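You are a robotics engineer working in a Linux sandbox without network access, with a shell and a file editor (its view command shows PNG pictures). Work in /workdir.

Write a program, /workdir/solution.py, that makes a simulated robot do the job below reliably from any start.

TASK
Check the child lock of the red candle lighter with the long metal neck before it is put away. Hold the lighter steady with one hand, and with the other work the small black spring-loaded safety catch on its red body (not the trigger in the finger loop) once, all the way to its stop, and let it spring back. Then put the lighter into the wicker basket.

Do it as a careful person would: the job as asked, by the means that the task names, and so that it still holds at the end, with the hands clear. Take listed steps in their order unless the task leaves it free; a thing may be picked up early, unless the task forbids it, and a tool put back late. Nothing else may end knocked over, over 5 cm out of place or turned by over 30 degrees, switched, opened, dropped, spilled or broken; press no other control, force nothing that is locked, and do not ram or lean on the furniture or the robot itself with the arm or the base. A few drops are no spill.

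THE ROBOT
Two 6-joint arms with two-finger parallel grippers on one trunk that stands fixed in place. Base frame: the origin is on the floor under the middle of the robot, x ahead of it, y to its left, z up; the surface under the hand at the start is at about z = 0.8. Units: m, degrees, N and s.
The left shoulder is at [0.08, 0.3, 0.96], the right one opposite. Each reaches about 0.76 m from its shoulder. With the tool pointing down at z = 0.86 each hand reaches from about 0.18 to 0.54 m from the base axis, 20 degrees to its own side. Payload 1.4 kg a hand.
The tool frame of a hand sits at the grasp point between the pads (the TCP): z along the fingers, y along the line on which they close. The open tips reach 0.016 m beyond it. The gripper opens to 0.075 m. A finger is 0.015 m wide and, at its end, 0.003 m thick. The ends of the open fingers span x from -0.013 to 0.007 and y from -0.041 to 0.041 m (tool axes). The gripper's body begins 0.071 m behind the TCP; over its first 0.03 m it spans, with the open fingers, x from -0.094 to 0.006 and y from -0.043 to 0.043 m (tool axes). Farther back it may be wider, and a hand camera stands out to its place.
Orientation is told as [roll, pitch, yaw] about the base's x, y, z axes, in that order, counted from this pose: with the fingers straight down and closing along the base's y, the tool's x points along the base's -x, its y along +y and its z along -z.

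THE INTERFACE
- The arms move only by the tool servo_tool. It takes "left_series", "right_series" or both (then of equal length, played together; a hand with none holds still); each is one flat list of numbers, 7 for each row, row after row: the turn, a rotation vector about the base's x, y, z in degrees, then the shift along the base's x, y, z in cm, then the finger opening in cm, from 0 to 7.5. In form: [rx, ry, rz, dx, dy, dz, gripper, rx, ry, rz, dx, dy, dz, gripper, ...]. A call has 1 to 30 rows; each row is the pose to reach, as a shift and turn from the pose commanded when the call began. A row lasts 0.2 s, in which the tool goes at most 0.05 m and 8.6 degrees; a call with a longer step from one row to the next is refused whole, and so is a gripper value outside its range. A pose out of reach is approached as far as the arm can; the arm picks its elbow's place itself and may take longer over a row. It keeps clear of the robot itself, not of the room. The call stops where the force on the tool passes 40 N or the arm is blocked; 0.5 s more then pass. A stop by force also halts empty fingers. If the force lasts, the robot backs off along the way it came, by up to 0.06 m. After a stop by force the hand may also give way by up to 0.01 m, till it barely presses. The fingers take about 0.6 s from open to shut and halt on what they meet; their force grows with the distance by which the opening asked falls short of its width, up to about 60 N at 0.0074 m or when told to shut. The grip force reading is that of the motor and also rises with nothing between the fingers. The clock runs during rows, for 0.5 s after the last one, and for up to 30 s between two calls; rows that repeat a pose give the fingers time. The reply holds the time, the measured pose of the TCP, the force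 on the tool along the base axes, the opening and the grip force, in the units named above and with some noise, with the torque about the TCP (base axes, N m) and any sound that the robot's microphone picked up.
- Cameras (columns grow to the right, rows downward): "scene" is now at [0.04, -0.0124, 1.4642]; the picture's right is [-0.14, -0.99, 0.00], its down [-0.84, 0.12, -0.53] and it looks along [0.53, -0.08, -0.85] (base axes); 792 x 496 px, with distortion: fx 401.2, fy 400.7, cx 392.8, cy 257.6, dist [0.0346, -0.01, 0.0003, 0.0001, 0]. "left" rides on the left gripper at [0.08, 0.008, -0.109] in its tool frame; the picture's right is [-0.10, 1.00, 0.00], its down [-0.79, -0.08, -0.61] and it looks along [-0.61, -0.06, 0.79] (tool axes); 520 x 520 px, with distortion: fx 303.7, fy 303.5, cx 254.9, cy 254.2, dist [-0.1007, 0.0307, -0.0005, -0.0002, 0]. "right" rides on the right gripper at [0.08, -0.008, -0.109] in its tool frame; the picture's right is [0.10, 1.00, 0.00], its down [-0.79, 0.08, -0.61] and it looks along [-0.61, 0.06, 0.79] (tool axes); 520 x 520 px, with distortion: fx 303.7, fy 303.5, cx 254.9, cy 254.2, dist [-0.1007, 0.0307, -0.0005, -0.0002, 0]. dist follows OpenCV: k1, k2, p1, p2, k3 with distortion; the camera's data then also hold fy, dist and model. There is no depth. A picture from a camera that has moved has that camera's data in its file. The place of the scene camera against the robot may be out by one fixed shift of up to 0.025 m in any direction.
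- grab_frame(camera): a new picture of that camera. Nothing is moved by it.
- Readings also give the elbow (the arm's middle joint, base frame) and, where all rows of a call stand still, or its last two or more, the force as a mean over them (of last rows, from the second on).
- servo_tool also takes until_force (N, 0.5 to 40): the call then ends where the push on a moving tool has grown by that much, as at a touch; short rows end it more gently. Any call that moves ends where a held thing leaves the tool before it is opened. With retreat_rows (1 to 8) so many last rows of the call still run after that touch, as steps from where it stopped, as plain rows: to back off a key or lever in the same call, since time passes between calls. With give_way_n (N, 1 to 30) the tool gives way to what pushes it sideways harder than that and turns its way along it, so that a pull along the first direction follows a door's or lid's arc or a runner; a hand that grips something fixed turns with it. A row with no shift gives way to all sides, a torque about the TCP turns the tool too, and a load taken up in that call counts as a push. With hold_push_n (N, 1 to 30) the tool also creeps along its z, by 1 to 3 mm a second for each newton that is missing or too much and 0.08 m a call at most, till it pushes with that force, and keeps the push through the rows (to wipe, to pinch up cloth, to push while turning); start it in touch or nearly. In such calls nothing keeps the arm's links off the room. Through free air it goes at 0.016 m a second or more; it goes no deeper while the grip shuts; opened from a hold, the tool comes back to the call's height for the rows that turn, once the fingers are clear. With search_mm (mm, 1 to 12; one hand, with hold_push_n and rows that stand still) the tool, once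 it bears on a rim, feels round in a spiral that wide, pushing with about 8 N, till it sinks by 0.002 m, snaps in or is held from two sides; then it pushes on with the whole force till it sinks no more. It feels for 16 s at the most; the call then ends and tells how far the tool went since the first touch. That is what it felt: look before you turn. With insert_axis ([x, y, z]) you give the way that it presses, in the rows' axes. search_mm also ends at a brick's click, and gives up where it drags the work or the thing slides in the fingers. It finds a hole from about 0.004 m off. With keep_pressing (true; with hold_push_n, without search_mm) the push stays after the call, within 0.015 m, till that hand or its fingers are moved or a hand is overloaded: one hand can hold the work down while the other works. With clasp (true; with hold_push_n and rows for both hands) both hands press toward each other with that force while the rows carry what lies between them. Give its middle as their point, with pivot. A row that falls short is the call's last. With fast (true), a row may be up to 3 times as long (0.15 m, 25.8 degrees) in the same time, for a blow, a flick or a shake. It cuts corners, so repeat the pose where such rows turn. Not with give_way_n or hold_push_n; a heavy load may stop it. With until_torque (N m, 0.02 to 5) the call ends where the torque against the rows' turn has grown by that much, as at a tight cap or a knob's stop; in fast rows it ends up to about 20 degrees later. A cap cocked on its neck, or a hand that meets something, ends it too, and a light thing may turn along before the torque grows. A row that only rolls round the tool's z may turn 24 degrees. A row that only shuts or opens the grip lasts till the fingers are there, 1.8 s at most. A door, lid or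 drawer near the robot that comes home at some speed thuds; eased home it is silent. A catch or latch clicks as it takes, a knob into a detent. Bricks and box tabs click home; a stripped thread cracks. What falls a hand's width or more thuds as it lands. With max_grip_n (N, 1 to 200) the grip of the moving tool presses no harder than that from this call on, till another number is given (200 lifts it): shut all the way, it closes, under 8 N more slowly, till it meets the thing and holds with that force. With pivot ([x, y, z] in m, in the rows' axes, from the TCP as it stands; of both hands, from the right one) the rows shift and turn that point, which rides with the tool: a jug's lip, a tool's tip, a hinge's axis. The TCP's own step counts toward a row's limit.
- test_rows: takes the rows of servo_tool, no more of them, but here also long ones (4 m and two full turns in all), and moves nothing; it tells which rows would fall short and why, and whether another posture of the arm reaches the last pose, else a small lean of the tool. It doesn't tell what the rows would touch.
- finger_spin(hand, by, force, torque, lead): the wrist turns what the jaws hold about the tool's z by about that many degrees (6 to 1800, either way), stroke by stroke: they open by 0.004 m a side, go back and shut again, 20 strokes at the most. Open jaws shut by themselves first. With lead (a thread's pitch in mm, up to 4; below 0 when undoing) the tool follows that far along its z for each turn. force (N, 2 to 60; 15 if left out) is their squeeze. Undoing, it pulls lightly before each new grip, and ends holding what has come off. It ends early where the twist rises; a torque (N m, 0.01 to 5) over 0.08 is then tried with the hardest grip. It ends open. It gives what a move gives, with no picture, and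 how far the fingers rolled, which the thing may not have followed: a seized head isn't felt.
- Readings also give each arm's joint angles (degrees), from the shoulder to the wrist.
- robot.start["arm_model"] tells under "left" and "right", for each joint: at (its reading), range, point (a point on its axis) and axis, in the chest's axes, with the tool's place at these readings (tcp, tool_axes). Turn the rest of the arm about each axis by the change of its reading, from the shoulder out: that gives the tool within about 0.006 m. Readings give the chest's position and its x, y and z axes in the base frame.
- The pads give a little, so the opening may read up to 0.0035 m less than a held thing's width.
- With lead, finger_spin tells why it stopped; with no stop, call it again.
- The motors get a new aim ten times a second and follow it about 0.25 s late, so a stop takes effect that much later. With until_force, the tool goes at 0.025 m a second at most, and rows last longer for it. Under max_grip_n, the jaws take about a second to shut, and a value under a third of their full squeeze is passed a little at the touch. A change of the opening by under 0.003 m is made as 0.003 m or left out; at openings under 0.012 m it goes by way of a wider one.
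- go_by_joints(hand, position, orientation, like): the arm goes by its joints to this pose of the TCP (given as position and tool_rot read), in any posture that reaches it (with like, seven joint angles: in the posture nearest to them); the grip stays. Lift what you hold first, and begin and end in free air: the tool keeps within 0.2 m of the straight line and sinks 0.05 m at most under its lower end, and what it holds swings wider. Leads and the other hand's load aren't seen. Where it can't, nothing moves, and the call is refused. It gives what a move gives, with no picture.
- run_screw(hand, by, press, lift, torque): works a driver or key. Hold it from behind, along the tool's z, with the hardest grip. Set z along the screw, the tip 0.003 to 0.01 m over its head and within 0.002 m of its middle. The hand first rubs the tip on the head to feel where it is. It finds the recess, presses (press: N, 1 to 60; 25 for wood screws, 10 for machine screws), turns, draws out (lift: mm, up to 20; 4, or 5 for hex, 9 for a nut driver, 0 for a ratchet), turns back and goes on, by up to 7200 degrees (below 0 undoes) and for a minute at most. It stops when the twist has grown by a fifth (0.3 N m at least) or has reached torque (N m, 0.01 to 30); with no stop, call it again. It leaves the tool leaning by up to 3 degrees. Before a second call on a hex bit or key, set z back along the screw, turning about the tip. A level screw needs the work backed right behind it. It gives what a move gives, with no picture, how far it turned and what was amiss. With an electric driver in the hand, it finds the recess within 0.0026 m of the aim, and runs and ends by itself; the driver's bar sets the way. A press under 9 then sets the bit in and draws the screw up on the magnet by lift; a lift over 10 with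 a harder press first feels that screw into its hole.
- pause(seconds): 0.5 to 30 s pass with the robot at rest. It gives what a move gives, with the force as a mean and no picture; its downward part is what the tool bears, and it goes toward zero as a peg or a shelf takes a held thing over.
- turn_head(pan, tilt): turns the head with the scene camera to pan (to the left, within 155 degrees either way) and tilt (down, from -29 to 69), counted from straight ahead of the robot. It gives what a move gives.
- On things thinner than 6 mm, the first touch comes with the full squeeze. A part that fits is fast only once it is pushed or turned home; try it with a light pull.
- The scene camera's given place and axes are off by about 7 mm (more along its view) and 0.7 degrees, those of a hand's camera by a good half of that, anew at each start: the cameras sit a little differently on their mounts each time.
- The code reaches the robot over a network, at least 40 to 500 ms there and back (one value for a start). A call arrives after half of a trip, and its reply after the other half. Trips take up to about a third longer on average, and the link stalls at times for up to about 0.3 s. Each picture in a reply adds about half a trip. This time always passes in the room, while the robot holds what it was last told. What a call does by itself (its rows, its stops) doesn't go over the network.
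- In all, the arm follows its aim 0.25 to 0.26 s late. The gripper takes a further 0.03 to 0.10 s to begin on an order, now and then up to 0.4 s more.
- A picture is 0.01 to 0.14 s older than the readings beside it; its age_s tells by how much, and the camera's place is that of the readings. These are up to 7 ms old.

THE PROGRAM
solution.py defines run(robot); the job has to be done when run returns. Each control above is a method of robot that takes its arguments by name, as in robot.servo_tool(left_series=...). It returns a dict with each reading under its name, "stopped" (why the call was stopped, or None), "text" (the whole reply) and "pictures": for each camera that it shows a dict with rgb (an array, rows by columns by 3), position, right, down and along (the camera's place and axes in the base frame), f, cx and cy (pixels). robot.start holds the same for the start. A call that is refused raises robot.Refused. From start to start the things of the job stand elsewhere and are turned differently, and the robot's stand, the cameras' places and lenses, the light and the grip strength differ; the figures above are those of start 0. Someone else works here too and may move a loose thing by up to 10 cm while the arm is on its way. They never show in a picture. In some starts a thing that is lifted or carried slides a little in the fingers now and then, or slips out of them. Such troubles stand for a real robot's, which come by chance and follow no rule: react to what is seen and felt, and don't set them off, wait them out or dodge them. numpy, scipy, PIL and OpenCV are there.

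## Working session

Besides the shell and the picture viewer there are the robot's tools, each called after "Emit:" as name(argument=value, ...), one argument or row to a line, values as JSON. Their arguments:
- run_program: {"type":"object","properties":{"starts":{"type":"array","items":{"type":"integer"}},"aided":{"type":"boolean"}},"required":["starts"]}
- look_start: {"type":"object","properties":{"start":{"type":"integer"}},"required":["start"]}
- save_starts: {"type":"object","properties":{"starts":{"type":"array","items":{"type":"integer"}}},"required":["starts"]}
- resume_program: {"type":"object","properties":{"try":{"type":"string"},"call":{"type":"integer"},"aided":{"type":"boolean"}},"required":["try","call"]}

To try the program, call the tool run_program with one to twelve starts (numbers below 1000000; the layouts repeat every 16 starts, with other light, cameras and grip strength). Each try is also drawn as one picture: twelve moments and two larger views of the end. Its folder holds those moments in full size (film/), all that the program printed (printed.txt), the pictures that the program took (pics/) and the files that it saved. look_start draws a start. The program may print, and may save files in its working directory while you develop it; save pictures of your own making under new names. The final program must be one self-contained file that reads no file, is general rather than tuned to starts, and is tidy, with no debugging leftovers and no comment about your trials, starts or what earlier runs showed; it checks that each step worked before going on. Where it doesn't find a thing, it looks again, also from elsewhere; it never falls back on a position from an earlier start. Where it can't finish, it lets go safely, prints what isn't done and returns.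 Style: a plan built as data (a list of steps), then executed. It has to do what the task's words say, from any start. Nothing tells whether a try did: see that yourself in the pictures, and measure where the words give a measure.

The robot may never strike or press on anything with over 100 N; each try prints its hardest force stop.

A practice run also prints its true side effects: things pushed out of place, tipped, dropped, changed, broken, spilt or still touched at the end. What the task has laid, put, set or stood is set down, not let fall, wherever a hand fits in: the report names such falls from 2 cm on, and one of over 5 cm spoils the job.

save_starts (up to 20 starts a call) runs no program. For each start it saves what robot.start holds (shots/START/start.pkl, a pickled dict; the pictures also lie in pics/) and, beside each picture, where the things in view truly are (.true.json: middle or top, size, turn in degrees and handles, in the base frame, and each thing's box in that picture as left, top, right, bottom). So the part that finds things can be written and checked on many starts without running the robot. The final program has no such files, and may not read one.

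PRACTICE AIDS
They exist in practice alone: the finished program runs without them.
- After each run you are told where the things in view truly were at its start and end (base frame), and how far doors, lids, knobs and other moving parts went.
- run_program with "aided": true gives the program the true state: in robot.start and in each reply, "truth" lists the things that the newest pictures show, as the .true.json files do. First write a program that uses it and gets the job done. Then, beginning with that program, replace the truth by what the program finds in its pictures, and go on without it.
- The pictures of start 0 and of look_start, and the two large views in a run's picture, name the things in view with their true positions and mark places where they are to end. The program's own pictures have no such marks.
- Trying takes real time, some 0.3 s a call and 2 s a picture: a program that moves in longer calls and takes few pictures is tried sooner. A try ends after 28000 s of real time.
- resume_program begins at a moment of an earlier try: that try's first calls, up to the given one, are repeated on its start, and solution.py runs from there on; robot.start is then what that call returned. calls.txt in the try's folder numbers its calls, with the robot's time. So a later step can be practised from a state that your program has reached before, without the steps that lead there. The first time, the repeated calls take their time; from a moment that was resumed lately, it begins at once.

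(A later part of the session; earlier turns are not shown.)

View /workdir/dev/a.png

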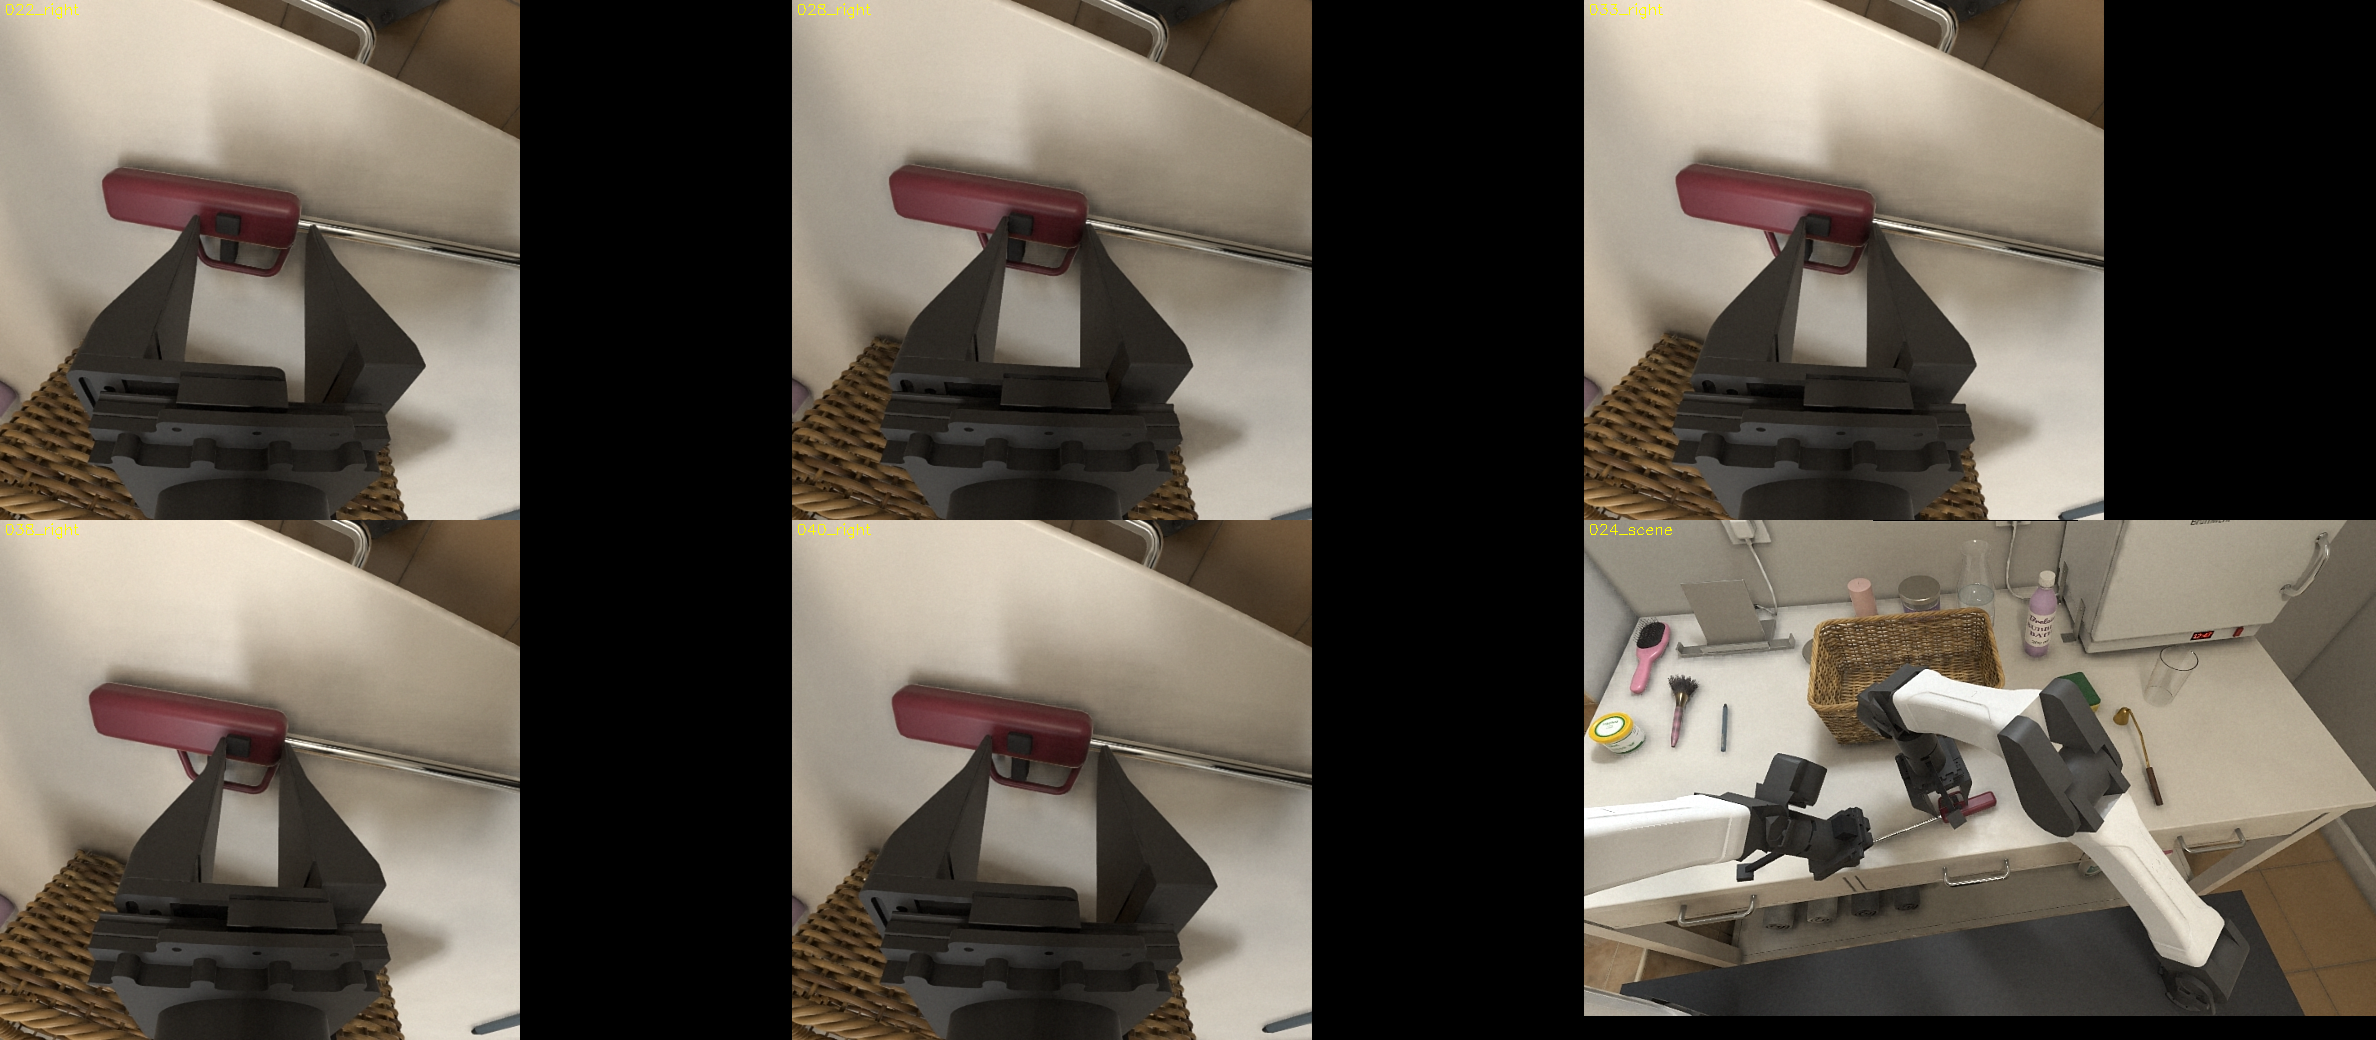

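```bash
cd /workdir && ls -la . src dev runs && cat src/10_head.py
```

```text
.:
total 52
drwxr-xr-x  8 agent agent  4096 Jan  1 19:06 .
drwxr-xr-x 22 root  root   4096 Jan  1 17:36 ..
drwxr-xr-x  2 agent agent  4096 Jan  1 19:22 dev
drwxr-xr-x  2 agent agent  4096 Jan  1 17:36 pics
drwxr-xr-x  8 agent agent  4096 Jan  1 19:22 runs
drwxr-xr-x 18 agent agent  4096 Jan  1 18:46 shots
-rw-r--r--  1 agent agent 20095 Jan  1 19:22 solution.py
drwxr-xr-x  2 agent agent  4096 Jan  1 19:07 src
drwxr-xr-x  3 agent agent  4096 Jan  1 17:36 start0

dev:
total 13756
drwxr-xr-x 2 agent agent    4096 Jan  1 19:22 .
drwxr-xr-x 8 agent agent    4096 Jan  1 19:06 ..
-rw-r--r-- 1 agent agent 2459357 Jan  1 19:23 a.png
-rw-r--r-- 1 agent agent 2399763 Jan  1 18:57 b.png
-rw-r--r-- 1 agent agent    1042 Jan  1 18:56 cam.py
-rw-r--r-- 1 agent agent    2475 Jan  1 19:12 core.py
-rw-r--r-- 1 agent agent     983 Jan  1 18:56 g1.py
-rw-r--r-- 1 agent agent    1657 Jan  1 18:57 g2.py
-rw-r--r-- 1 agent agent     848 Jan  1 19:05 g3.py
-rw-r--r-- 1 agent agent     880 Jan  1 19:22 k1.py
-rw-r--r-- 1 agent agent    1568 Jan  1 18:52 kin.py
-rwxr-xr-x 1 agent agent      76 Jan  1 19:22 last.sh
-rw-r--r-- 1 agent agent    1631 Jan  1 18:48 lib0.py
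-rw-r--r-- 1 agent agent    1698 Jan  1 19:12 lib1.py
-rw-r--r-- 1 agent agent    2085 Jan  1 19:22 lib2.py
-rw-r--r-- 1 agent agent 2257579 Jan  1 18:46 m0.png
-rw-r--r-- 1 agent agent 2341221 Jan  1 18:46 m1.png
-rw-r--r-- 1 agent agent 2282031 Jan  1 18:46 m2.png
-rw-r--r-- 1 agent agent 2264809 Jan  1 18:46 m3.png
-rw-r--r-- 1 agent agent     490 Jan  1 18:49 mont.py
-rw-r--r-- 1 agent agent     773 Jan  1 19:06 t1.py
-rw-r--r-- 1 agent agent     817 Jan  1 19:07 t2.py
-rw-r--r-- 1 agent agent    2871 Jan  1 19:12 t3.py

runs:
total 32
drwxr-xr-x 8 agent agent 4096 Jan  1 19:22 .
drwxr-xr-x 8 agent agent 4096 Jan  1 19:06 ..
drwxr-xr-x 4 agent agent 4096 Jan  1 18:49 002_start0
drwxr-xr-x 4 agent agent 4096 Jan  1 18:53 003_start0
drwxr-xr-x 4 agent agent 4096 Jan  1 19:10 004_start0
drwxr-xr-x 4 agent agent 4096 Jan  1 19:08 004_start13
drwxr-xr-x 4 agent agent 4096 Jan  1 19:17 005_start0
drwxr-xr-x 4 agent agent 4096 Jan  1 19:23 006_start0

src:
total 24
drwxr-xr-x 2 agent agent  4096 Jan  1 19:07 .
drwxr-xr-x 8 agent agent  4096 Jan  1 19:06 ..
-rw-r--r-- 1 agent agent  3974 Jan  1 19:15 10_head.py
-rw-r--r-- 1 agent agent 11349 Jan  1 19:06 20_vision.py
"""Check the child lock of the candle lighter, then lay the lighter in the wicker basket.

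One hand holds the lighter on the table by its neck. The other hand, shut, slides the safety catch to
its stop with its fingertips while its camera measures the travel, and lets the catch spring back.
The lighter is then carried to the basket and set down on its floor.

Lengths are in metres and angles in radians, unless a name or a comment says otherwise.
"""
import itertools
from dataclasses import dataclass, replace

import cv2
import numpy as np
from scipy import ndimage
from scipy.optimize import least_squares
from scipy.spatial.distance import cdist
from scipy.spatial.transform import Rotation

HANDS = ("left", "right")
SIDE = {"left": 1, "right": -1}
UP = np.array([0.0, 0.0, 1.0])
TABLE_Z = 0.8
OPEN = 0.075
FINGERTIP = np.array([0.0058, 0.0, 0.0163])
FINGERTIP_HALF_THICKNESS = 0.002
# Cross-sections of a finger: tool z, the least tool x, and the thickness.
FINGER_SECTIONS = ((0.016, -0.004, 0.003), (0.0, -0.02, 0.007), (-0.02, -0.045, 0.016), (-0.048, -0.09, 0.026))

# The lighter's frame: origin where the neck leaves the body, x along the neck, z up, the loop at -y.
BODY_HALF = np.array([0.0517, 0.0133, 0.0105])
BODY_ROUNDING = 0.007
LOOP = np.array([[-57.1, -13.0], [-50.6, -32.8], [-46.3, -37.2], [-10.6, -37.2], [-6.3, -32.8], [-2.2, -13.0]]) / 1000
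LOOP_RADIUS = 0.0022
NECK_LENGTH = 0.137
NECK_RADIUS = 0.004
CATCH_CENTRE = np.array([-0.033, 0.0, 0.0123])
CATCH_HALF = np.array([0.006, 0.0051, 0.0021])
CATCH_ROUNDING = 0.0011
CATCH_TRAVEL = 0.012

# Half length and half width of the basket's outside at the rim and at the foot.
BASKET_RIM = np.array([0.18, 0.125])
BASKET_FOOT = np.array([0.155, 0.10])
BASKET_HEIGHT = 0.13
BASKET_WALL = 0.012


class Trouble(Exception):
    """A step did not have the result that the next one needs."""


# ---------------------------------------------------------------- geometry

def unit(vector):
    return np.asarray(vector, float) / np.linalg.norm(vector)


def turn(rotation_vector):
    return Rotation.from_rotvec(rotation_vector).as_matrix()


def turn_between(start, end):
    return Rotation.from_matrix(end @ start.T).as_rotvec()


def wrap(angle, period=2 * np.pi):
    return (angle + period / 2) % period - period / 2


@dataclass(frozen=True)
class Pose:
    """A frame: its origin p and its axes, the columns of R."""
    p: np.ndarray
    R: np.ndarray

    @classmethod
    def level(cls, x, y, z, yaw):
        return cls(np.array([x, y, z], float), turn(UP * yaw))

    @property
    def yaw(self):
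        return np.arctan2(self.R[1, 0], self.R[0, 0])

    def outer(self, points):
        return np.asarray(points) @ self.R.T + self.p

    def inner(self, points):
        return (np.asarray(points) - self.p) @ self.R

    def __matmul__(self, other):
        return Pose(self.outer(other.p), self.R @ other.R)

    def inverse(self):
        return Pose(-self.p @ self.R, self.R.T)

    def shifted(self, shift):
        return Pose(self.p + shift, self.R)

    def toward(self, other, share):
        return Pose(self.p + share * (other.p - self.p), turn(share * turn_between(self.R, other.R)) @ self.R)


def box_distance(points, half, rounding):
    """Signed distance from points to a rounded box about the origin."""
    beyond = np.abs(points) - (half - rounding)
    return np.linalg.norm(np.maximum(beyond, 0), axis=-1) + np.minimum(beyond.max(-1), 0) - rounding


def red_parts_distance(points):
    """Signed distance from points in the lighter's frame to its body and finger loop."""
    distance = box_distance(points + [BODY_HALF[0], 0, 0], BODY_HALF, BODY_ROUNDING)
    for start, end in zip(LOOP, LOOP[1:]):
        flat, bar = points[..., :2] - start, end - start
        aside = flat - np.clip(flat @ bar / (bar @ bar), 0, 1)[..., None] * bar
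        distance = np.minimum(distance, np.sqrt((aside ** 2).sum(-1) + points[..., 2] ** 2) - LOOP_RADIUS)
    return distance
```

```bash
cd /workdir && cat src/20_vision.py
```

```text
# ---------------------------------------------------------------- vision

class View:
    """A picture with the camera that took it."""

    def __init__(self, picture, shift=np.zeros(3)):
        self.rgb = picture["rgb"].astype(np.float32)
        axes = np.column_stack([picture[name] for name in ("right", "down", "along")])
        self.pose = Pose(np.array(picture["position"]) + shift, Rotation.from_matrix(axes).as_matrix())
        self.matrix = np.array([[picture["f"], 0, picture["cx"]],
                                [0, picture.get("fy", picture["f"]), picture["cy"]], [0, 0, 1.0]])
        self.dist = np.array(picture.get("dist", np.zeros(5)), float)

    def project(self, points):
        """Pixels of points in the base frame; far outside the picture for those out of view."""
        local = self.pose.inner(points)
        x, y = np.moveaxis(local[..., :2] / np.maximum(local[..., 2:], 1e-6), -1, 0)
        k1, k2, p1, p2, k3 = self.dist
        r2 = np.minimum(x * x + y * y, 3.0)
        gain = 1 + r2 * (k1 + r2 * (k2 + r2 * k3))
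        bent = np.stack([x * gain + 2 * p1 * x * y + p2 * (r2 + 2 * x * x),
                         y * gain + p1 * (r2 + 2 * y * y) + 2 * p2 * x * y], -1)
        return np.where(r2[..., None] < 3.0, bent * np.diag(self.matrix)[:2] + self.matrix[:2, 2], -1e3)

    def rays(self, pixels):
        """Unit directions in the base frame through pixels."""
        flat = cv2.undistortPoints(np.array(pixels, float).reshape(-1, 1, 2), self.matrix, self.dist)[:, 0]
        directions = np.c_[flat, np.ones(len(flat))] @ self.pose.R.T
        return directions / np.linalg.norm(directions, axis=1, keepdims=True)

    def on_plane(self, pixels, height):
        directions = self.rays(pixels)
        return self.pose.p + directions * ((height - self.pose.p[2]) / directions[:, 2:])

    def balanced(self):
        """Red, green and blue, scaled so that the bright, nearly grey surfaces are white."""
        smooth = cv2.GaussianBlur(self.rgb, (0, 0), 0.7)
        colours = smooth[::4, ::4].reshape(-1, 3)
        grey = colours[(np.ptp(colours, axis=1) < 0.3 * colours.max(1)) & (colours.max(1) < 250)]
        bright = grey[grey.sum(1) >= np.percentile(grey.sum(1), 75)] if len(grey) else colours
        return np.moveaxis(smooth / np.maximum(np.median(bright, axis=0), 1), -1, 0)


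def sample(image, pixels):
    """Values of a one-channel image at pixels, 0 outside it."""
    return ndimage.map_coordinates(image, [pixels[..., 1], pixels[..., 0]], order=1)


def find_fingertip(view, expected):
    """The pixel at the very end of the dark finger that points up the picture near the expected one."""
    left, top = np.round(expected).astype(int) - 30
    patch = cv2.GaussianBlur(view.rgb.max(2), (0, 0), 0.8)[top:top + 70, left:left + 60]
    finger, ground = np.percentile(patch, [5, 75])
    dark = patch < (finger + ground) / 2
    labels, _ = ndimage.label(dark)
    bottom = labels[-1][labels[-1] > 0]
    if ground < 1.8 * finger or not len(bottom):
        return None
    shape = labels == np.bincount(bottom).argmax()
    first = np.argmax(shape.any(1))
    if not 6 < first < 54 or shape[first + 5].sum() > 18 or shape[first + 12].sum() > 28:
        return None
    cover = np.clip((ground - patch) / (ground - finger), 0, 1) * ndimage.binary_dilation(shape, iterations=2)
    end = cover[first - 2:first + 5]
    column = (end.sum(0) @ np.arange(60)) / end.sum()
    rows_covered = end[:, int(round(column)) - 1:int(round(column)) + 2].mean(1).sum()
    return np.array([left + column, top + first + 4.5 - rows_covered])


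def mount_error(view, tool, gap):
    """How far the hand camera sits from its given place, in tool axes, told from the open fingertips."""
    tips = tool.outer([FINGERTIP + [0, side * (gap / 2 + FINGERTIP_HALF_THICKNESS), 0] for side in (-1, 1)])
    seen = [find_fingertip(view, pixel) for pixel in view.project(tips)]
    if any(pixel is None for pixel in seen):
        return None
    fit = least_squares(lambda shift: (view.project(tips - tool.R @ shift) - seen).ravel(), np.zeros(3), x_scale=1e-3)
    return fit.x if np.abs(fit.fun).max() < 2.5 and np.linalg.norm(fit.x) < 0.015 else None


def finger_mask(view, tool, gap):
    """The pixels that a hand's own fingers may cover in its camera."""
    mask = np.zeros(view.rgb.shape[:2], np.uint8)
    for side, (near, far) in itertools.product((-1, 1), zip(FINGER_SECTIONS, FINGER_SECTIONS[1:])):
        corners = [[x, side * (gap / 2 + y), z] for z, back, thickness in (near, far)
                   for x in (0.0065, back) for y in (0, thickness)]
        cv2.fillConvexPoly(mask, cv2.convexHull(np.round(view.project(tool.outer(corners))).astype(np.int32)), 1)
    rail = view.project(tool.outer([[-0.01, -0.04, -0.05], [-0.01, 0.04, -0.05]]))
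    mask[int(rail[:, 1].min()):] = 1
    return ndimage.binary_dilation(mask, iterations=3)


class RedParts:
    """What a view shows of dark red things: their mask, and sub-pixel points on their outline."""

    def __init__(self, view, hidden=None):
        red, green, blue = view.balanced()
        self.view = view
        self.hidden = np.zeros(red.shape, bool) if hidden is None else hidden
        self.brightness = red
        self.strength = np.clip(red + blue - 2 * green, 0, None)
        core = (red > 1.55 * green) & (blue > 0.95 * green) & (red > 1.25 * blue) & (self.strength > 0.10)
        fringe = (red > 1.18 * green) & (blue > 0.95 * green) & (red > 1.08 * blue) & (self.strength > 0.08)
        self.mask = ndimage.binary_propagation(ndimage.binary_opening(core, np.ones((2, 2))), mask=fringe)

    def outline(self, near):
        """Pixels where the red ends within the mask `near`, and the brightness just beyond each."""
        contours, _ = cv2.findContours((self.mask & near).astype(np.uint8), cv2.RETR_LIST, cv2.CHAIN_APPROX_NONE)
        if not contours:
            return np.zeros((0, 2)), np.zeros(0)
        pixels = np.vstack(contours)[:, 0].astype(float)
        soft = cv2.GaussianBlur(self.mask.astype(np.float32), (0, 0), 1.2)
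        outward = -np.stack([sample(slope, pixels) for slope in np.gradient(soft)[::-1]], -1)
        outward /= np.maximum(np.linalg.norm(outward, axis=1, keepdims=True), 1e-6)
        steps = np.arange(-3.5, 3.6, 0.5)
        across = pixels[:, None] + steps[:, None] * outward[:, None]
        profile = sample(self.strength, across)
        inside, outside = profile[:, :8].max(1), profile[:, -3:].mean(1)
        level = (inside + outside) / 2
        last = len(steps) - 1 - np.argmax(profile[:, ::-1] >= level[:, None], axis=1)
        rows, after = np.arange(len(pixels)), np.minimum(last + 1, len(steps) - 1)
        drop = np.maximum(profile[rows, last] - profile[rows, after], 1e-6)
        reach = steps[last] + 0.5 * np.clip((profile[rows, last] - level) / drop, 0, 1)
        free = sample((~self.hidden).astype(np.float32), across).min(1) > 0.99
        good = free & (outside < 0.45 * inside) & (last < after)
        beyond = sample(self.brightness, across[:, -1]) / np.maximum(sample(self.brightness, across[:, 3]), 1e-6)
        return (pixels + reach[:, None] * outward)[good], beyond[good]


def rough_lighter_poses(red, height):
    """Level poses, best first, at which the lighter's outline from above covers red seen at this height."""
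    cell = 0.003
    xs, ys = np.arange(0.10, 0.90, cell), np.arange(-0.50, 0.50, cell)
    grid = np.stack(np.broadcast_arrays(xs[:, None], ys[None, :], height), -1)
    pixels = red.view.project(grid)
    open_view = sample((~red.hidden).astype(np.float32), pixels)
    evidence = (sample(red.mask.astype(np.float32), pixels) * 1.25 - 0.25) * open_view
    offsets = np.arange(-26, 27) * cell
    patch = np.stack(np.broadcast_arrays(offsets[:, None], offsets[None, :], 0.0), -1)
    found = []
    for flip, yaw in itertools.product((0, np.pi), np.radians(np.arange(0, 360, 6))):
        axes = turn(UP * yaw) @ turn([flip, 0, 0])
        distance = red_parts_distance(patch @ axes - [BODY_HALF[0], 0, 0])
        template = np.where(distance < 0.002, 1.0, np.where((distance > 0.006) & (distance < 0.016), -0.6, 0.0))
        score = cv2.filter2D(evidence, -1, template.astype(np.float32)) / (template > 0).sum()
        i, j = np.unravel_index(score.argmax(), score.shape)
        found.append((score[i, j], Pose(grid[i, j] + axes[:, 0] * BODY_HALF[0], axes)))
    found.sort(key=lambda item: -item[0])
    poses = []
    for score, pose in found:
        unlike = all(np.linalg.norm(turn_between(pose.R, other.R)) > 0.6 for other in poses)
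        if score > max(0.25, 0.6 * found[0][0]) and unlike:
            poses.append(pose)
    return poses[:4]


def nearest_approach(distance, origin, directions, centre, spread):
    """The least signed distance to a solid along rays, searched around where they pass its centre."""
    aim = np.minimum(np.abs(origin[2] - centre[2]) / np.maximum(np.abs(directions[:, 2]), 1e-3), 2.0)
    reach = spread / np.maximum(np.abs(directions[:, 2]), 0.2)
    for _ in range(2):
        depths = aim[:, None] + reach[:, None] * np.linspace(-1, 1, 9)
        values = distance(origin + depths[..., None] * directions[:, None])
        aim, reach = depths[np.arange(len(aim)), values.argmin(1)], reach / 4
    return values.min(1)


@dataclass(frozen=True)
class Sighting:
    """The lighter's pose, the turn that the hand truly has beyond its reading, and the fit's quality."""
    pose: Pose
    twist: np.ndarray
    quality: float


def fit_lighter(red, guess, pivot, twist_spread, height_spread, yaw_spread=1.0, twist=np.zeros(3)):
    """Fits the outline of the red parts. The camera may be turned about the pivot by an unknown twist."""
    view = red.view
    box = np.array(list(itertools.product((-0.125, 0.02), (-0.06, 0.035), (-0.02, 0.02))))
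    near = np.zeros(red.mask.shape, np.uint8)
    cv2.fillConvexPoly(near, cv2.convexHull(np.round(view.project(guess.outer(box))).astype(np.int32)), 1)
    pixels, beyond = red.outline(near > 0)
    if len(pixels) < 40:
        return None
    every = max(1, len(pixels) // 220)
    directions, on_light = view.rays(pixels[::every]), beyond[::every] > 0.8
    pixel_size = np.linalg.norm(guess.p - view.pose.p) / view.matrix[0, 0]

    def unpack(values):
        return Pose(guess.p + values[:3], turn(UP * values[3]) @ guess.R), turn(values[4:])

    def misses(values):
        pose, camera_turn = unpack(values)
        origin = pose.inner(pivot + camera_turn @ (view.pose.p - pivot))
        rays = directions @ camera_turn.T @ pose.R
        return nearest_approach(red_parts_distance, origin, rays, np.zeros(3), 0.011) / pixel_size

    def residuals(values, tolerance):
        miss = misses(values) / tolerance
        priors = np.r_[values[2] / height_spread, values[3] / yaw_spread, (values[4:] - twist) / twist_spread]
        return np.r_[np.where(on_light, 0.5, 0.25) * miss / np.sqrt(1 + miss ** 2 / 2), priors]

    values = np.r_[np.zeros(4), twist]
    for tolerance in (6.0, 2.0, 0.7):
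        values = least_squares(residuals, values, args=(tolerance,), x_scale=[1e-3] * 3 + [1e-2] * 4,
                               max_nfev=12, ftol=1e-3).x
    quality = np.mean(np.abs(misses(values)[on_light]) < 1.0) if on_light.sum() > 20 else 0.0
    return Sighting(unpack(values)[0], values[4:], quality)
```

```bash
cd /workdir && cat dev/core.py dev/kin.py dev/lib1.py dev/lib2.py; tail -90 solution.py
```

```text
import glob,pickle,json,time,sys
for _f in sorted(glob.glob('/workdir/src/[1-8]*.py')): exec(compile(open(_f).read(),_f,'exec'))
def toolof(d,h): return Pose(np.array(d[h+'_position']),Rotation.from_euler('xyz',d[h+'_tool_rot'],degrees=True).as_matrix()@np.diag([-1.,1,-1]))
def shot(i): return pickle.load(open(f'/workdir/shots/{i}/start.pkl','rb')),{o['name']:o for o in json.load(open(f'/workdir/shots/{i}/pics/000_scene.true.json'))['things']}
def truepose(o): 
    P=Pose.level(*o['centre'][:2],0.8105,np.radians(o['yaw'])); return Pose(P.outer([-0.017,0.0135,0]),P.R)
def tile(T,cols):
    H=max(i.shape[0] for i in T); W=max(i.shape[1] for i in T)
    T=[np.pad(t,((0,H-t.shape[0]),(0,W-t.shape[1]),(0,0))) for t in T]
    while len(T)%cols: T.append(np.zeros_like(T[0]))
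    return np.vstack([np.hstack(T[i:i+cols]) for i in range(0,len(T),cols)])
np.set_printoptions(precision=4,suppress=True,linewidth=200)
def logpics(run):
    st,log=pickle.load(open(run+'/log.pkl','rb')); last=dict(st); out=[]
    for tag,r in log:
        last={**last,**r}
        for n,c in r.get('pictures',{}).items(): out.append((n,c,last))
    return st,out
def overlay(red,S,pivot,scale=3,slide=0.0,pad=25):
    v=red.view; Tn=turn(S.twist); o=S.pose.inner(pivot+Tn@(v.pose.p-pivot))
    box=np.array(list(itertools.product((-0.11, 0.01), (-0.045, 0.02), (-0.01, 0.02))))
    uv=v.project(pivot+(S.pose.outer(box)-pivot)@Tn); lo=np.clip(uv.min(0)-pad,0,None).astype(int); hi=np.minimum(uv.max(0)+pad,v.rgb.shape[1::-1]).astype(int)
    im=cv2.resize(v.rgb[lo[1]:hi[1],lo[0]:hi[0],::-1].astype(np.uint8),None,fx=scale,fy=scale,interpolation=cv2.INTER_CUBIC)
    yy,xx=np.mgrid[:im.shape[0],:im.shape[1]]; px=np.stack([(xx+.5)/scale-.5+lo[0],(yy+.5)/scale-.5+lo[1]],-1).reshape(-1,2)
    r=v.rays(px)@Tn.T@S.pose.R
    c=CATCH_CENTRE+[slide,0,0]
    for f,cen,sp,col in ((red_parts_distance,np.zeros(3),0.011,(0,255,0)),(lambda q:box_distance(q-c,CATCH_HALF,CATCH_ROUNDING),c,0.004,(0,255,255))):
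        m=(nearest_approach(f,o,r,cen,sp)<0).reshape(xx.shape); im[m^ndimage.binary_erosion(m)]=col
    h=cv2.resize(red.hidden[lo[1]:hi[1],lo[0]:hi[0]].astype(np.uint8),None,fx=scale,fy=scale,interpolation=0)>0; im[h^ndimage.binary_erosion(h)]=(255,128,0)
    p,b=red.outline(np.ones_like(red.mask))
    for q,bb in zip(p,b):
        x,y=np.round((q-lo+.5)*scale-.5).astype(int)
        if 0<=x<im.shape[1] and 0<=y<im.shape[0]: im[y,x]=(255,0,0) if bb>0.8 else (255,255,255)
    return im
import numpy as np
from scipy.spatial.transform import Rotation as Rot
R0=np.diag([-1.,1,-1])
def rpy(r,p,y): return Rot.from_euler('xyz',[r,p,y],degrees=True).as_matrix()@R0
def frame(z,x):
    z=np.array(z,float); z/=np.linalg.norm(z); x=np.array(x,float); x-=z*(x@z); x/=np.linalg.norm(x)
    return np.column_stack([x,np.cross(z,x),z])
def ik(h,p,R):
    s=1 if h=='left' else -1
    W=np.array(p)-R@[0.044,0,0.1663]
    d=W-[0.06,0.3*s,0.96]; a=np.arctan2(d[1],d[0]); r=np.hypot(d[0],d[1])-0.02
    e=np.array([np.cos(a),np.sin(a),0]); n=np.array([-np.sin(a),np.cos(a),0])
    z=R[:,2]; side=np.arcsin(z@n); pitch=np.arctan2(z@e,z[2])%(2*np.pi)
    u,v=r-0.074*np.sin(pitch),d[2]-0.074*np.cos(pitch)
    D=np.hypot(u,v); c=(D*D-0.264**2-0.2522**2)/(2*0.264*0.2522)
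    if abs(c)>1: return None
    b=np.arccos(c); q2=np.arctan2(u,v)-np.arctan2(0.2522*np.sin(b),0.264+0.2522*np.cos(b))
    q3=b+np.radians(13.76); q4=pitch-q2-q3
    x0=np.cos(pitch)*e+np.array([0,0,-np.sin(pitch)]); y0=np.cross(z,x0)
    roll=np.arctan2(R[:,0]@y0,R[:,0]@x0)
    return np.degrees([-s*a,q2,q3,q4,np.pi/2+s*side,-s*roll])
if __name__=='__main__':
    print(ik('right',[0.3359,0.0056,0.9477],rpy(0.4,-0.4,11.1)),[44.5, 41.5, 0.0, 55.2, 82.7, 89.9, 33.4])
    print(ik('left',[0.3788,0.203,0.9453],rpy(0,-30,-90)),[9.5, 10.8, 0.0, 100.7, 63.8, 61.0, -78.7])
    print(ik('right',[0.3363,-0.0242,0.860],rpy(0,-25,101)),[41.3, 24.1, 0.0, 102.7, 40.5, 69.2, -57.0])
    for x in ([0,0,1],[1,-1,0],[-1,1,0],[0,0,-1]):
        print(x,ik('right',[0.36,0.08,1.15],frame([0.6,0.8,0.0],x)))
import pickle
R0=np.diag([-1.,1,-1])
def rpy(r,p,y): return Rotation.from_euler('xyz',[r,p,y],degrees=True).as_matrix()@R0
np.set_printoptions(precision=1,suppress=True,linewidth=200)
class Bot:
    def __init__(s,robot):
        s.r=robot; s.last=dict(robot.start); s.log=[]
        s.grip={h:float(np.clip(robot.start[h+'_finger_gap']*100,0,7.5)) for h in HANDS}
    def pose(s,h): return Pose(np.array(s.last[h+'_position']),rpy(*s.last[h+'_tool_rot']))
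    def rec(s,tag,r):
        s.last={**s.last,**r}; s.log.append((tag,r)); return r
    def g(s,c): return s.rec('g',s.r.grab_frame(camera=c))
    def by(s,h,d,rv=(0,0,0),g=None,tag='',step=0.045,ang=8,hold=1,**kw):
        d=np.array(d,float); rv=np.array(rv,float); P0=s.pose(h)
        n=int(max(1,np.ceil(np.linalg.norm(d)/step),np.ceil(np.linalg.norm(rv)/ang)))
        if g is not None: s.grip[h]=g
        out=[]
        for k in list(range(1,n+1))+[n]*hold: out+=list(rv*k/n)+list(d*100*k/n)+[s.grip[h]]
        r=s.rec(tag,s.r.servo_tool(**{h+'_series':[float(x) for x in out]},**kw)); P=s.pose(h)
        print(tag,h,'t',r['time_s'],'cmd',d*1000,rv,'got',(P.p-P0.p)*1000,np.degrees(turn_between(P0.R,P.R)),'z %.4f'%P.p[2],'F',r[h+'_wrist_force'],'gap',r[h+'_finger_gap'],r['stopped'] or '')
        return r
    def move(s,h,p,R,**kw):
        P=s.pose(h); return s.by(h,np.array(p)-P.p,np.degrees(turn_between(P.R,R)),**kw)
    def save(s): pickle.dump((s.r.start,s.log),open('log.pkl','wb'))
    def thing(s,n): return [t for t in s.last['truth'] if t['name']==n][0]
    def lighter(s):
        o=s.thing('candle lighter'); P=Pose.level(*o['centre'][:2],0.8105,np.radians(o['yaw'])); return Pose(P.outer([-0.017,0.0135,0]),P.R)
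def frame(z,x):
    z=unit(z); x=unit(np.array(x,float)-z*(z@x)); return np.column_stack([x,np.cross(z,x),z])
class Bot2(Bot):
    def __init__(s,robot):
        super().__init__(robot); s.tw={h:np.zeros(3) for h in HANDS}; s.mount={}
        if 'left' in robot.start.get('pictures',{}):
            s.mount={h:mount_error(View(robot.start['pictures'][h]),s.pose(h),0.075) for h in HANDS}; print(s.mount)
    def tool(s,h): P=s.pose(h); return Pose(P.p,turn(s.tw[h])@P.R)
    def to(s,h,T,**kw): P=s.tool(h); return s.by(h,T.p-P.p,np.degrees(turn_between(P.R,T.R)),**kw)
    def see(s,h,guess,spread=0.05,ys=0.03,hs=0.005):
        r=s.g(h); P=s.pose(h); v=View(r['pictures'][h],P.R@s.mount[h]); Tn=turn(s.tw[h])
        v.pose=Pose(P.p+Tn@(v.pose.p-P.p),Tn@v.pose.R); T=s.tool(h)
        red=RedParts(v,finger_mask(v,T,s.last[h+'_finger_gap'])); S=fit_lighter(red,guess,T.p,spread,hs,ys)
        s.tw[h]=Rotation.from_matrix(turn(S.twist)@Tn).as_rotvec()
        print('   see',h,'q %.2f'%S.quality,'vs truth',(S.pose.p-s.lighter().p)*1000,'twist',np.degrees(s.tw[h]),'tip in lighter',S.pose.inner(s.tool(h).outer([0.002,0,0.016]))*1000)
        return S.pose
    def tr(s):
        print('      truth catch',s.thing('lighter safety button')['now'],'trig',s.thing('lighter trigger')['now'],s.thing('candle lighter')['centre'],s.thing('candle lighter')['yaw'],s.thing('candle lighter')['tilt'])
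def tipat(L,xyz,R): return L@Pose(np.array(xyz)-R@[0.002,0,0.016],R)

def hold(b,gx=0.115,hl=30):
    L=b.lighter(); H,Pu=('left','right') if np.sin(L.yaw)>0 else ('right','left'); s=SIDE[H]
    a=np.radians(hl); RH=frame([-np.sin(a),0,-np.cos(a)],[1,0,0])
    b.to(H,tipat(L,[0.06,0,0.07],RH)); b.rec('p',b.r.pause(seconds=3)); b.g('scene'); L=b.lighter()
    b.to(H,tipat(L,[0.06,0,0.07],RH)); L=b.see(H,L)
    b.to(H,tipat(L,[gx,0,0.02],RH)); b.to(H,tipat(L,[gx,0,0.015],RH))
    b.by(H,[0,0,-0.045],step=0.005,hold=0,until_force=6,tag='touch'); print('tip',L.inner(b.tool(H).outer([0.002,0,0.016]))*1000)
    b.by(H,[0,0,0],g=0,hold=3,tag='close'); b.g('scene'); b.tr()
    return H,Pu
        origin = pose.inner(pivot + camera_turn @ (view.pose.p - pivot))
        rays = directions @ camera_turn.T @ pose.R
        return nearest_approach(red_parts_distance, origin, rays, np.zeros(3), 0.011) / pixel_size

    def residuals(values, tolerance):
        miss = misses(values) / tolerance
        priors = np.r_[values[2] / height_spread, values[3] / yaw_spread, (values[4:] - twist) / twist_spread]
        return np.r_[np.where(on_light, 0.5, 0.25) * miss / np.sqrt(1 + miss ** 2 / 2), priors]

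    values = np.r_[np.zeros(4), twist]
    for tolerance in (6.0, 2.0, 0.7):
        values = least_squares(residuals, values, args=(tolerance,), x_scale=[1e-3] * 3 + [1e-2] * 4,
                               max_nfev=12, ftol=1e-3).x
    quality = np.mean(np.abs(misses(values)[on_light]) < 1.0) if on_light.sum() > 20 else 0.0
    return Sighting(unpack(values)[0], values[4:], quality)


import pickle
R0=np.diag([-1.,1,-1])
def rpy(r,p,y): return Rotation.from_euler('xyz',[r,p,y],degrees=True).as_matrix()@R0
np.set_printoptions(precision=1,suppress=True,linewidth=200)
class Bot:
    def __init__(s,robot):
        s.r=robot; s.last=dict(robot.start); s.log=[]
        s.grip={h:float(np.clip(robot.start[h+'_finger_gap']*100,0,7.5)) for h in HANDS}
    def pose(s,h): return Pose(np.array(s.last[h+'_position']),rpy(*s.last[h+'_tool_rot']))
    def rec(s,tag,r):
        s.last={**s.last,**r}; s.log.append((tag,r)); return r
    def g(s,c): return s.rec('g',s.r.grab_frame(camera=c))
    def by(s,h,d,rv=(0,0,0),g=None,tag='',step=0.045,ang=8,hold=1,**kw):
        d=np.array(d,float); rv=np.array(rv,float); P0=s.pose(h)
        n=int(max(1,np.ceil(np.linalg.norm(d)/step),np.ceil(np.linalg.norm(rv)/ang)))
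        if g is not None: s.grip[h]=g
        out=[]
        for k in list(range(1,n+1))+[n]*hold: out+=list(rv*k/n)+list(d*100*k/n)+[s.grip[h]]
        r=s.rec(tag,s.r.servo_tool(**{h+'_series':[float(x) for x in out]},**kw)); P=s.pose(h)
        print(tag,h,'t',r['time_s'],'cmd',d*1000,rv,'got',(P.p-P0.p)*1000,np.degrees(turn_between(P0.R,P.R)),'z %.4f'%P.p[2],'F',r[h+'_wrist_force'],'gap',r[h+'_finger_gap'],r['stopped'] or '')
        return r
    def move(s,h,p,R,**kw):
        P=s.pose(h); return s.by(h,np.array(p)-P.p,np.degrees(turn_between(P.R,R)),**kw)
    def save(s): pickle.dump((s.r.start,s.log),open('log.pkl','wb'))
    def thing(s,n): return [t for t in s.last['truth'] if t['name']==n][0]
    def lighter(s):
        o=s.thing('candle lighter'); P=Pose.level(*o['centre'][:2],0.8105,np.radians(o['yaw'])); return Pose(P.outer([-0.017,0.0135,0]),P.R)
def frame(z,x):
    z=unit(z); x=unit(np.array(x,float)-z*(z@x)); return np.column_stack([x,np.cross(z,x),z])
class Bot2(Bot):
    def __init__(s,robot):
        super().__init__(robot); s.tw={h:np.zeros(3) for h in HANDS}; s.mount={}
        if 'left' in robot.start.get('pictures',{}):
            s.mount={h:mount_error(View(robot.start['pictures'][h]),s.pose(h),0.075) for h in HANDS}; print(s.mount)
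    def tool(s,h): P=s.pose(h); return Pose(P.p,turn(s.tw[h])@P.R)
    def to(s,h,T,**kw): P=s.tool(h); return s.by(h,T.p-P.p,np.degrees(turn_between(P.R,T.R)),**kw)
    def see(s,h,guess,spread=0.05,ys=0.03,hs=0.005):
        r=s.g(h); P=s.pose(h); v=View(r['pictures'][h],P.R@s.mount[h]); Tn=turn(s.tw[h])
        v.pose=Pose(P.p+Tn@(v.pose.p-P.p),Tn@v.pose.R); T=s.tool(h)
        red=RedParts(v,finger_mask(v,T,s.last[h+'_finger_gap'])); S=fit_lighter(red,guess,T.p,spread,hs,ys)
        s.tw[h]=Rotation.from_matrix(turn(S.twist)@Tn).as_rotvec()
        print('   see',h,'q %.2f'%S.quality,'vs truth',(S.pose.p-s.lighter().p)*1000,'twist',np.degrees(s.tw[h]),'tip in lighter',S.pose.inner(s.tool(h).outer([0.002,0,0.016]))*1000)
        return S.pose
    def tr(s):
        print('      truth catch',s.thing('lighter safety button')['now'],'trig',s.thing('lighter trigger')['now'],s.thing('candle lighter')['centre'],s.thing('candle lighter')['yaw'],s.thing('candle lighter')['tilt'])
def tipat(L,xyz,R): return L@Pose(np.array(xyz)-R@[0.002,0,0.016],R)

def hold(b,gx=0.115,hl=30):
    L=b.lighter(); H,Pu=('left','right') if np.sin(L.yaw)>0 else ('right','left'); s=SIDE[H]
    a=np.radians(hl); RH=frame([-np.sin(a),0,-np.cos(a)],[1,0,0])
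    b.to(H,tipat(L,[0.06,0,0.07],RH)); b.rec('p',b.r.pause(seconds=3)); b.g('scene'); L=b.lighter()
    b.to(H,tipat(L,[0.06,0,0.07],RH)); L=b.see(H,L)
    b.to(H,tipat(L,[gx,0,0.02],RH)); b.to(H,tipat(L,[gx,0,0.015],RH))
    b.by(H,[0,0,-0.045],step=0.005,hold=0,until_force=6,tag='touch'); print('tip',L.inner(b.tool(H).outer([0.002,0,0.016]))*1000)
    b.by(H,[0,0,0],g=0,hold=3,tag='close'); b.g('scene'); b.tr()
    return H,Pu
def run(robot):
    b=Bot2(robot)
    try:
        H,Pu=hold(b); s=SIDE[H]; L=b.lighter()
        a=np.radians(-10); RP=frame([np.sin(a),0,-np.cos(a)],[0,s,0])
        b.to(Pu,tipat(L,[-0.06,0,0.06],RP),g=5.4); L=b.see(Pu,L)
        b.to(Pu,tipat(L,[-0.02,0,0.025],RP)); L=b.see(Pu,L,0.02)
        b.to(Pu,tipat(L,[-0.02,0,0.018],RP)); L=b.see(Pu,L,0.02)
        d=L.R[:,0]*100
        print(robot.test_rows(**{Pu+'_series':[float(x) for k in range(1,9) for x in [0,0,0,*(d*0.01*k),5.4]]})['text'])
        b.by(Pu,[0,0,-0.03],step=0.003,hold=0,until_force=5,tag='touch'); L=b.see(Pu,L,0.02); b.tr()
        b.by(Pu,[0,0,-0.004],tag='press'); b.g('scene')
        g=5.4
        for g in (4.2,3.8,3.4,3.0,2.6,2.2):
            b.by(Pu,L.R[:,0]*(0.002 if g<4 else 0),g=g,tag='pinch',max_grip_n=35); L=b.see(Pu,L,0.02); b.tr(); print('      grip force',b.last[Pu+'_finger_force'])
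        b.by(Pu,-L.R[:,0]*0.008,g=5.4,step=0.002,tag='open'); L=b.see(Pu,L,0.02); b.tr()
    finally: b.save()
```

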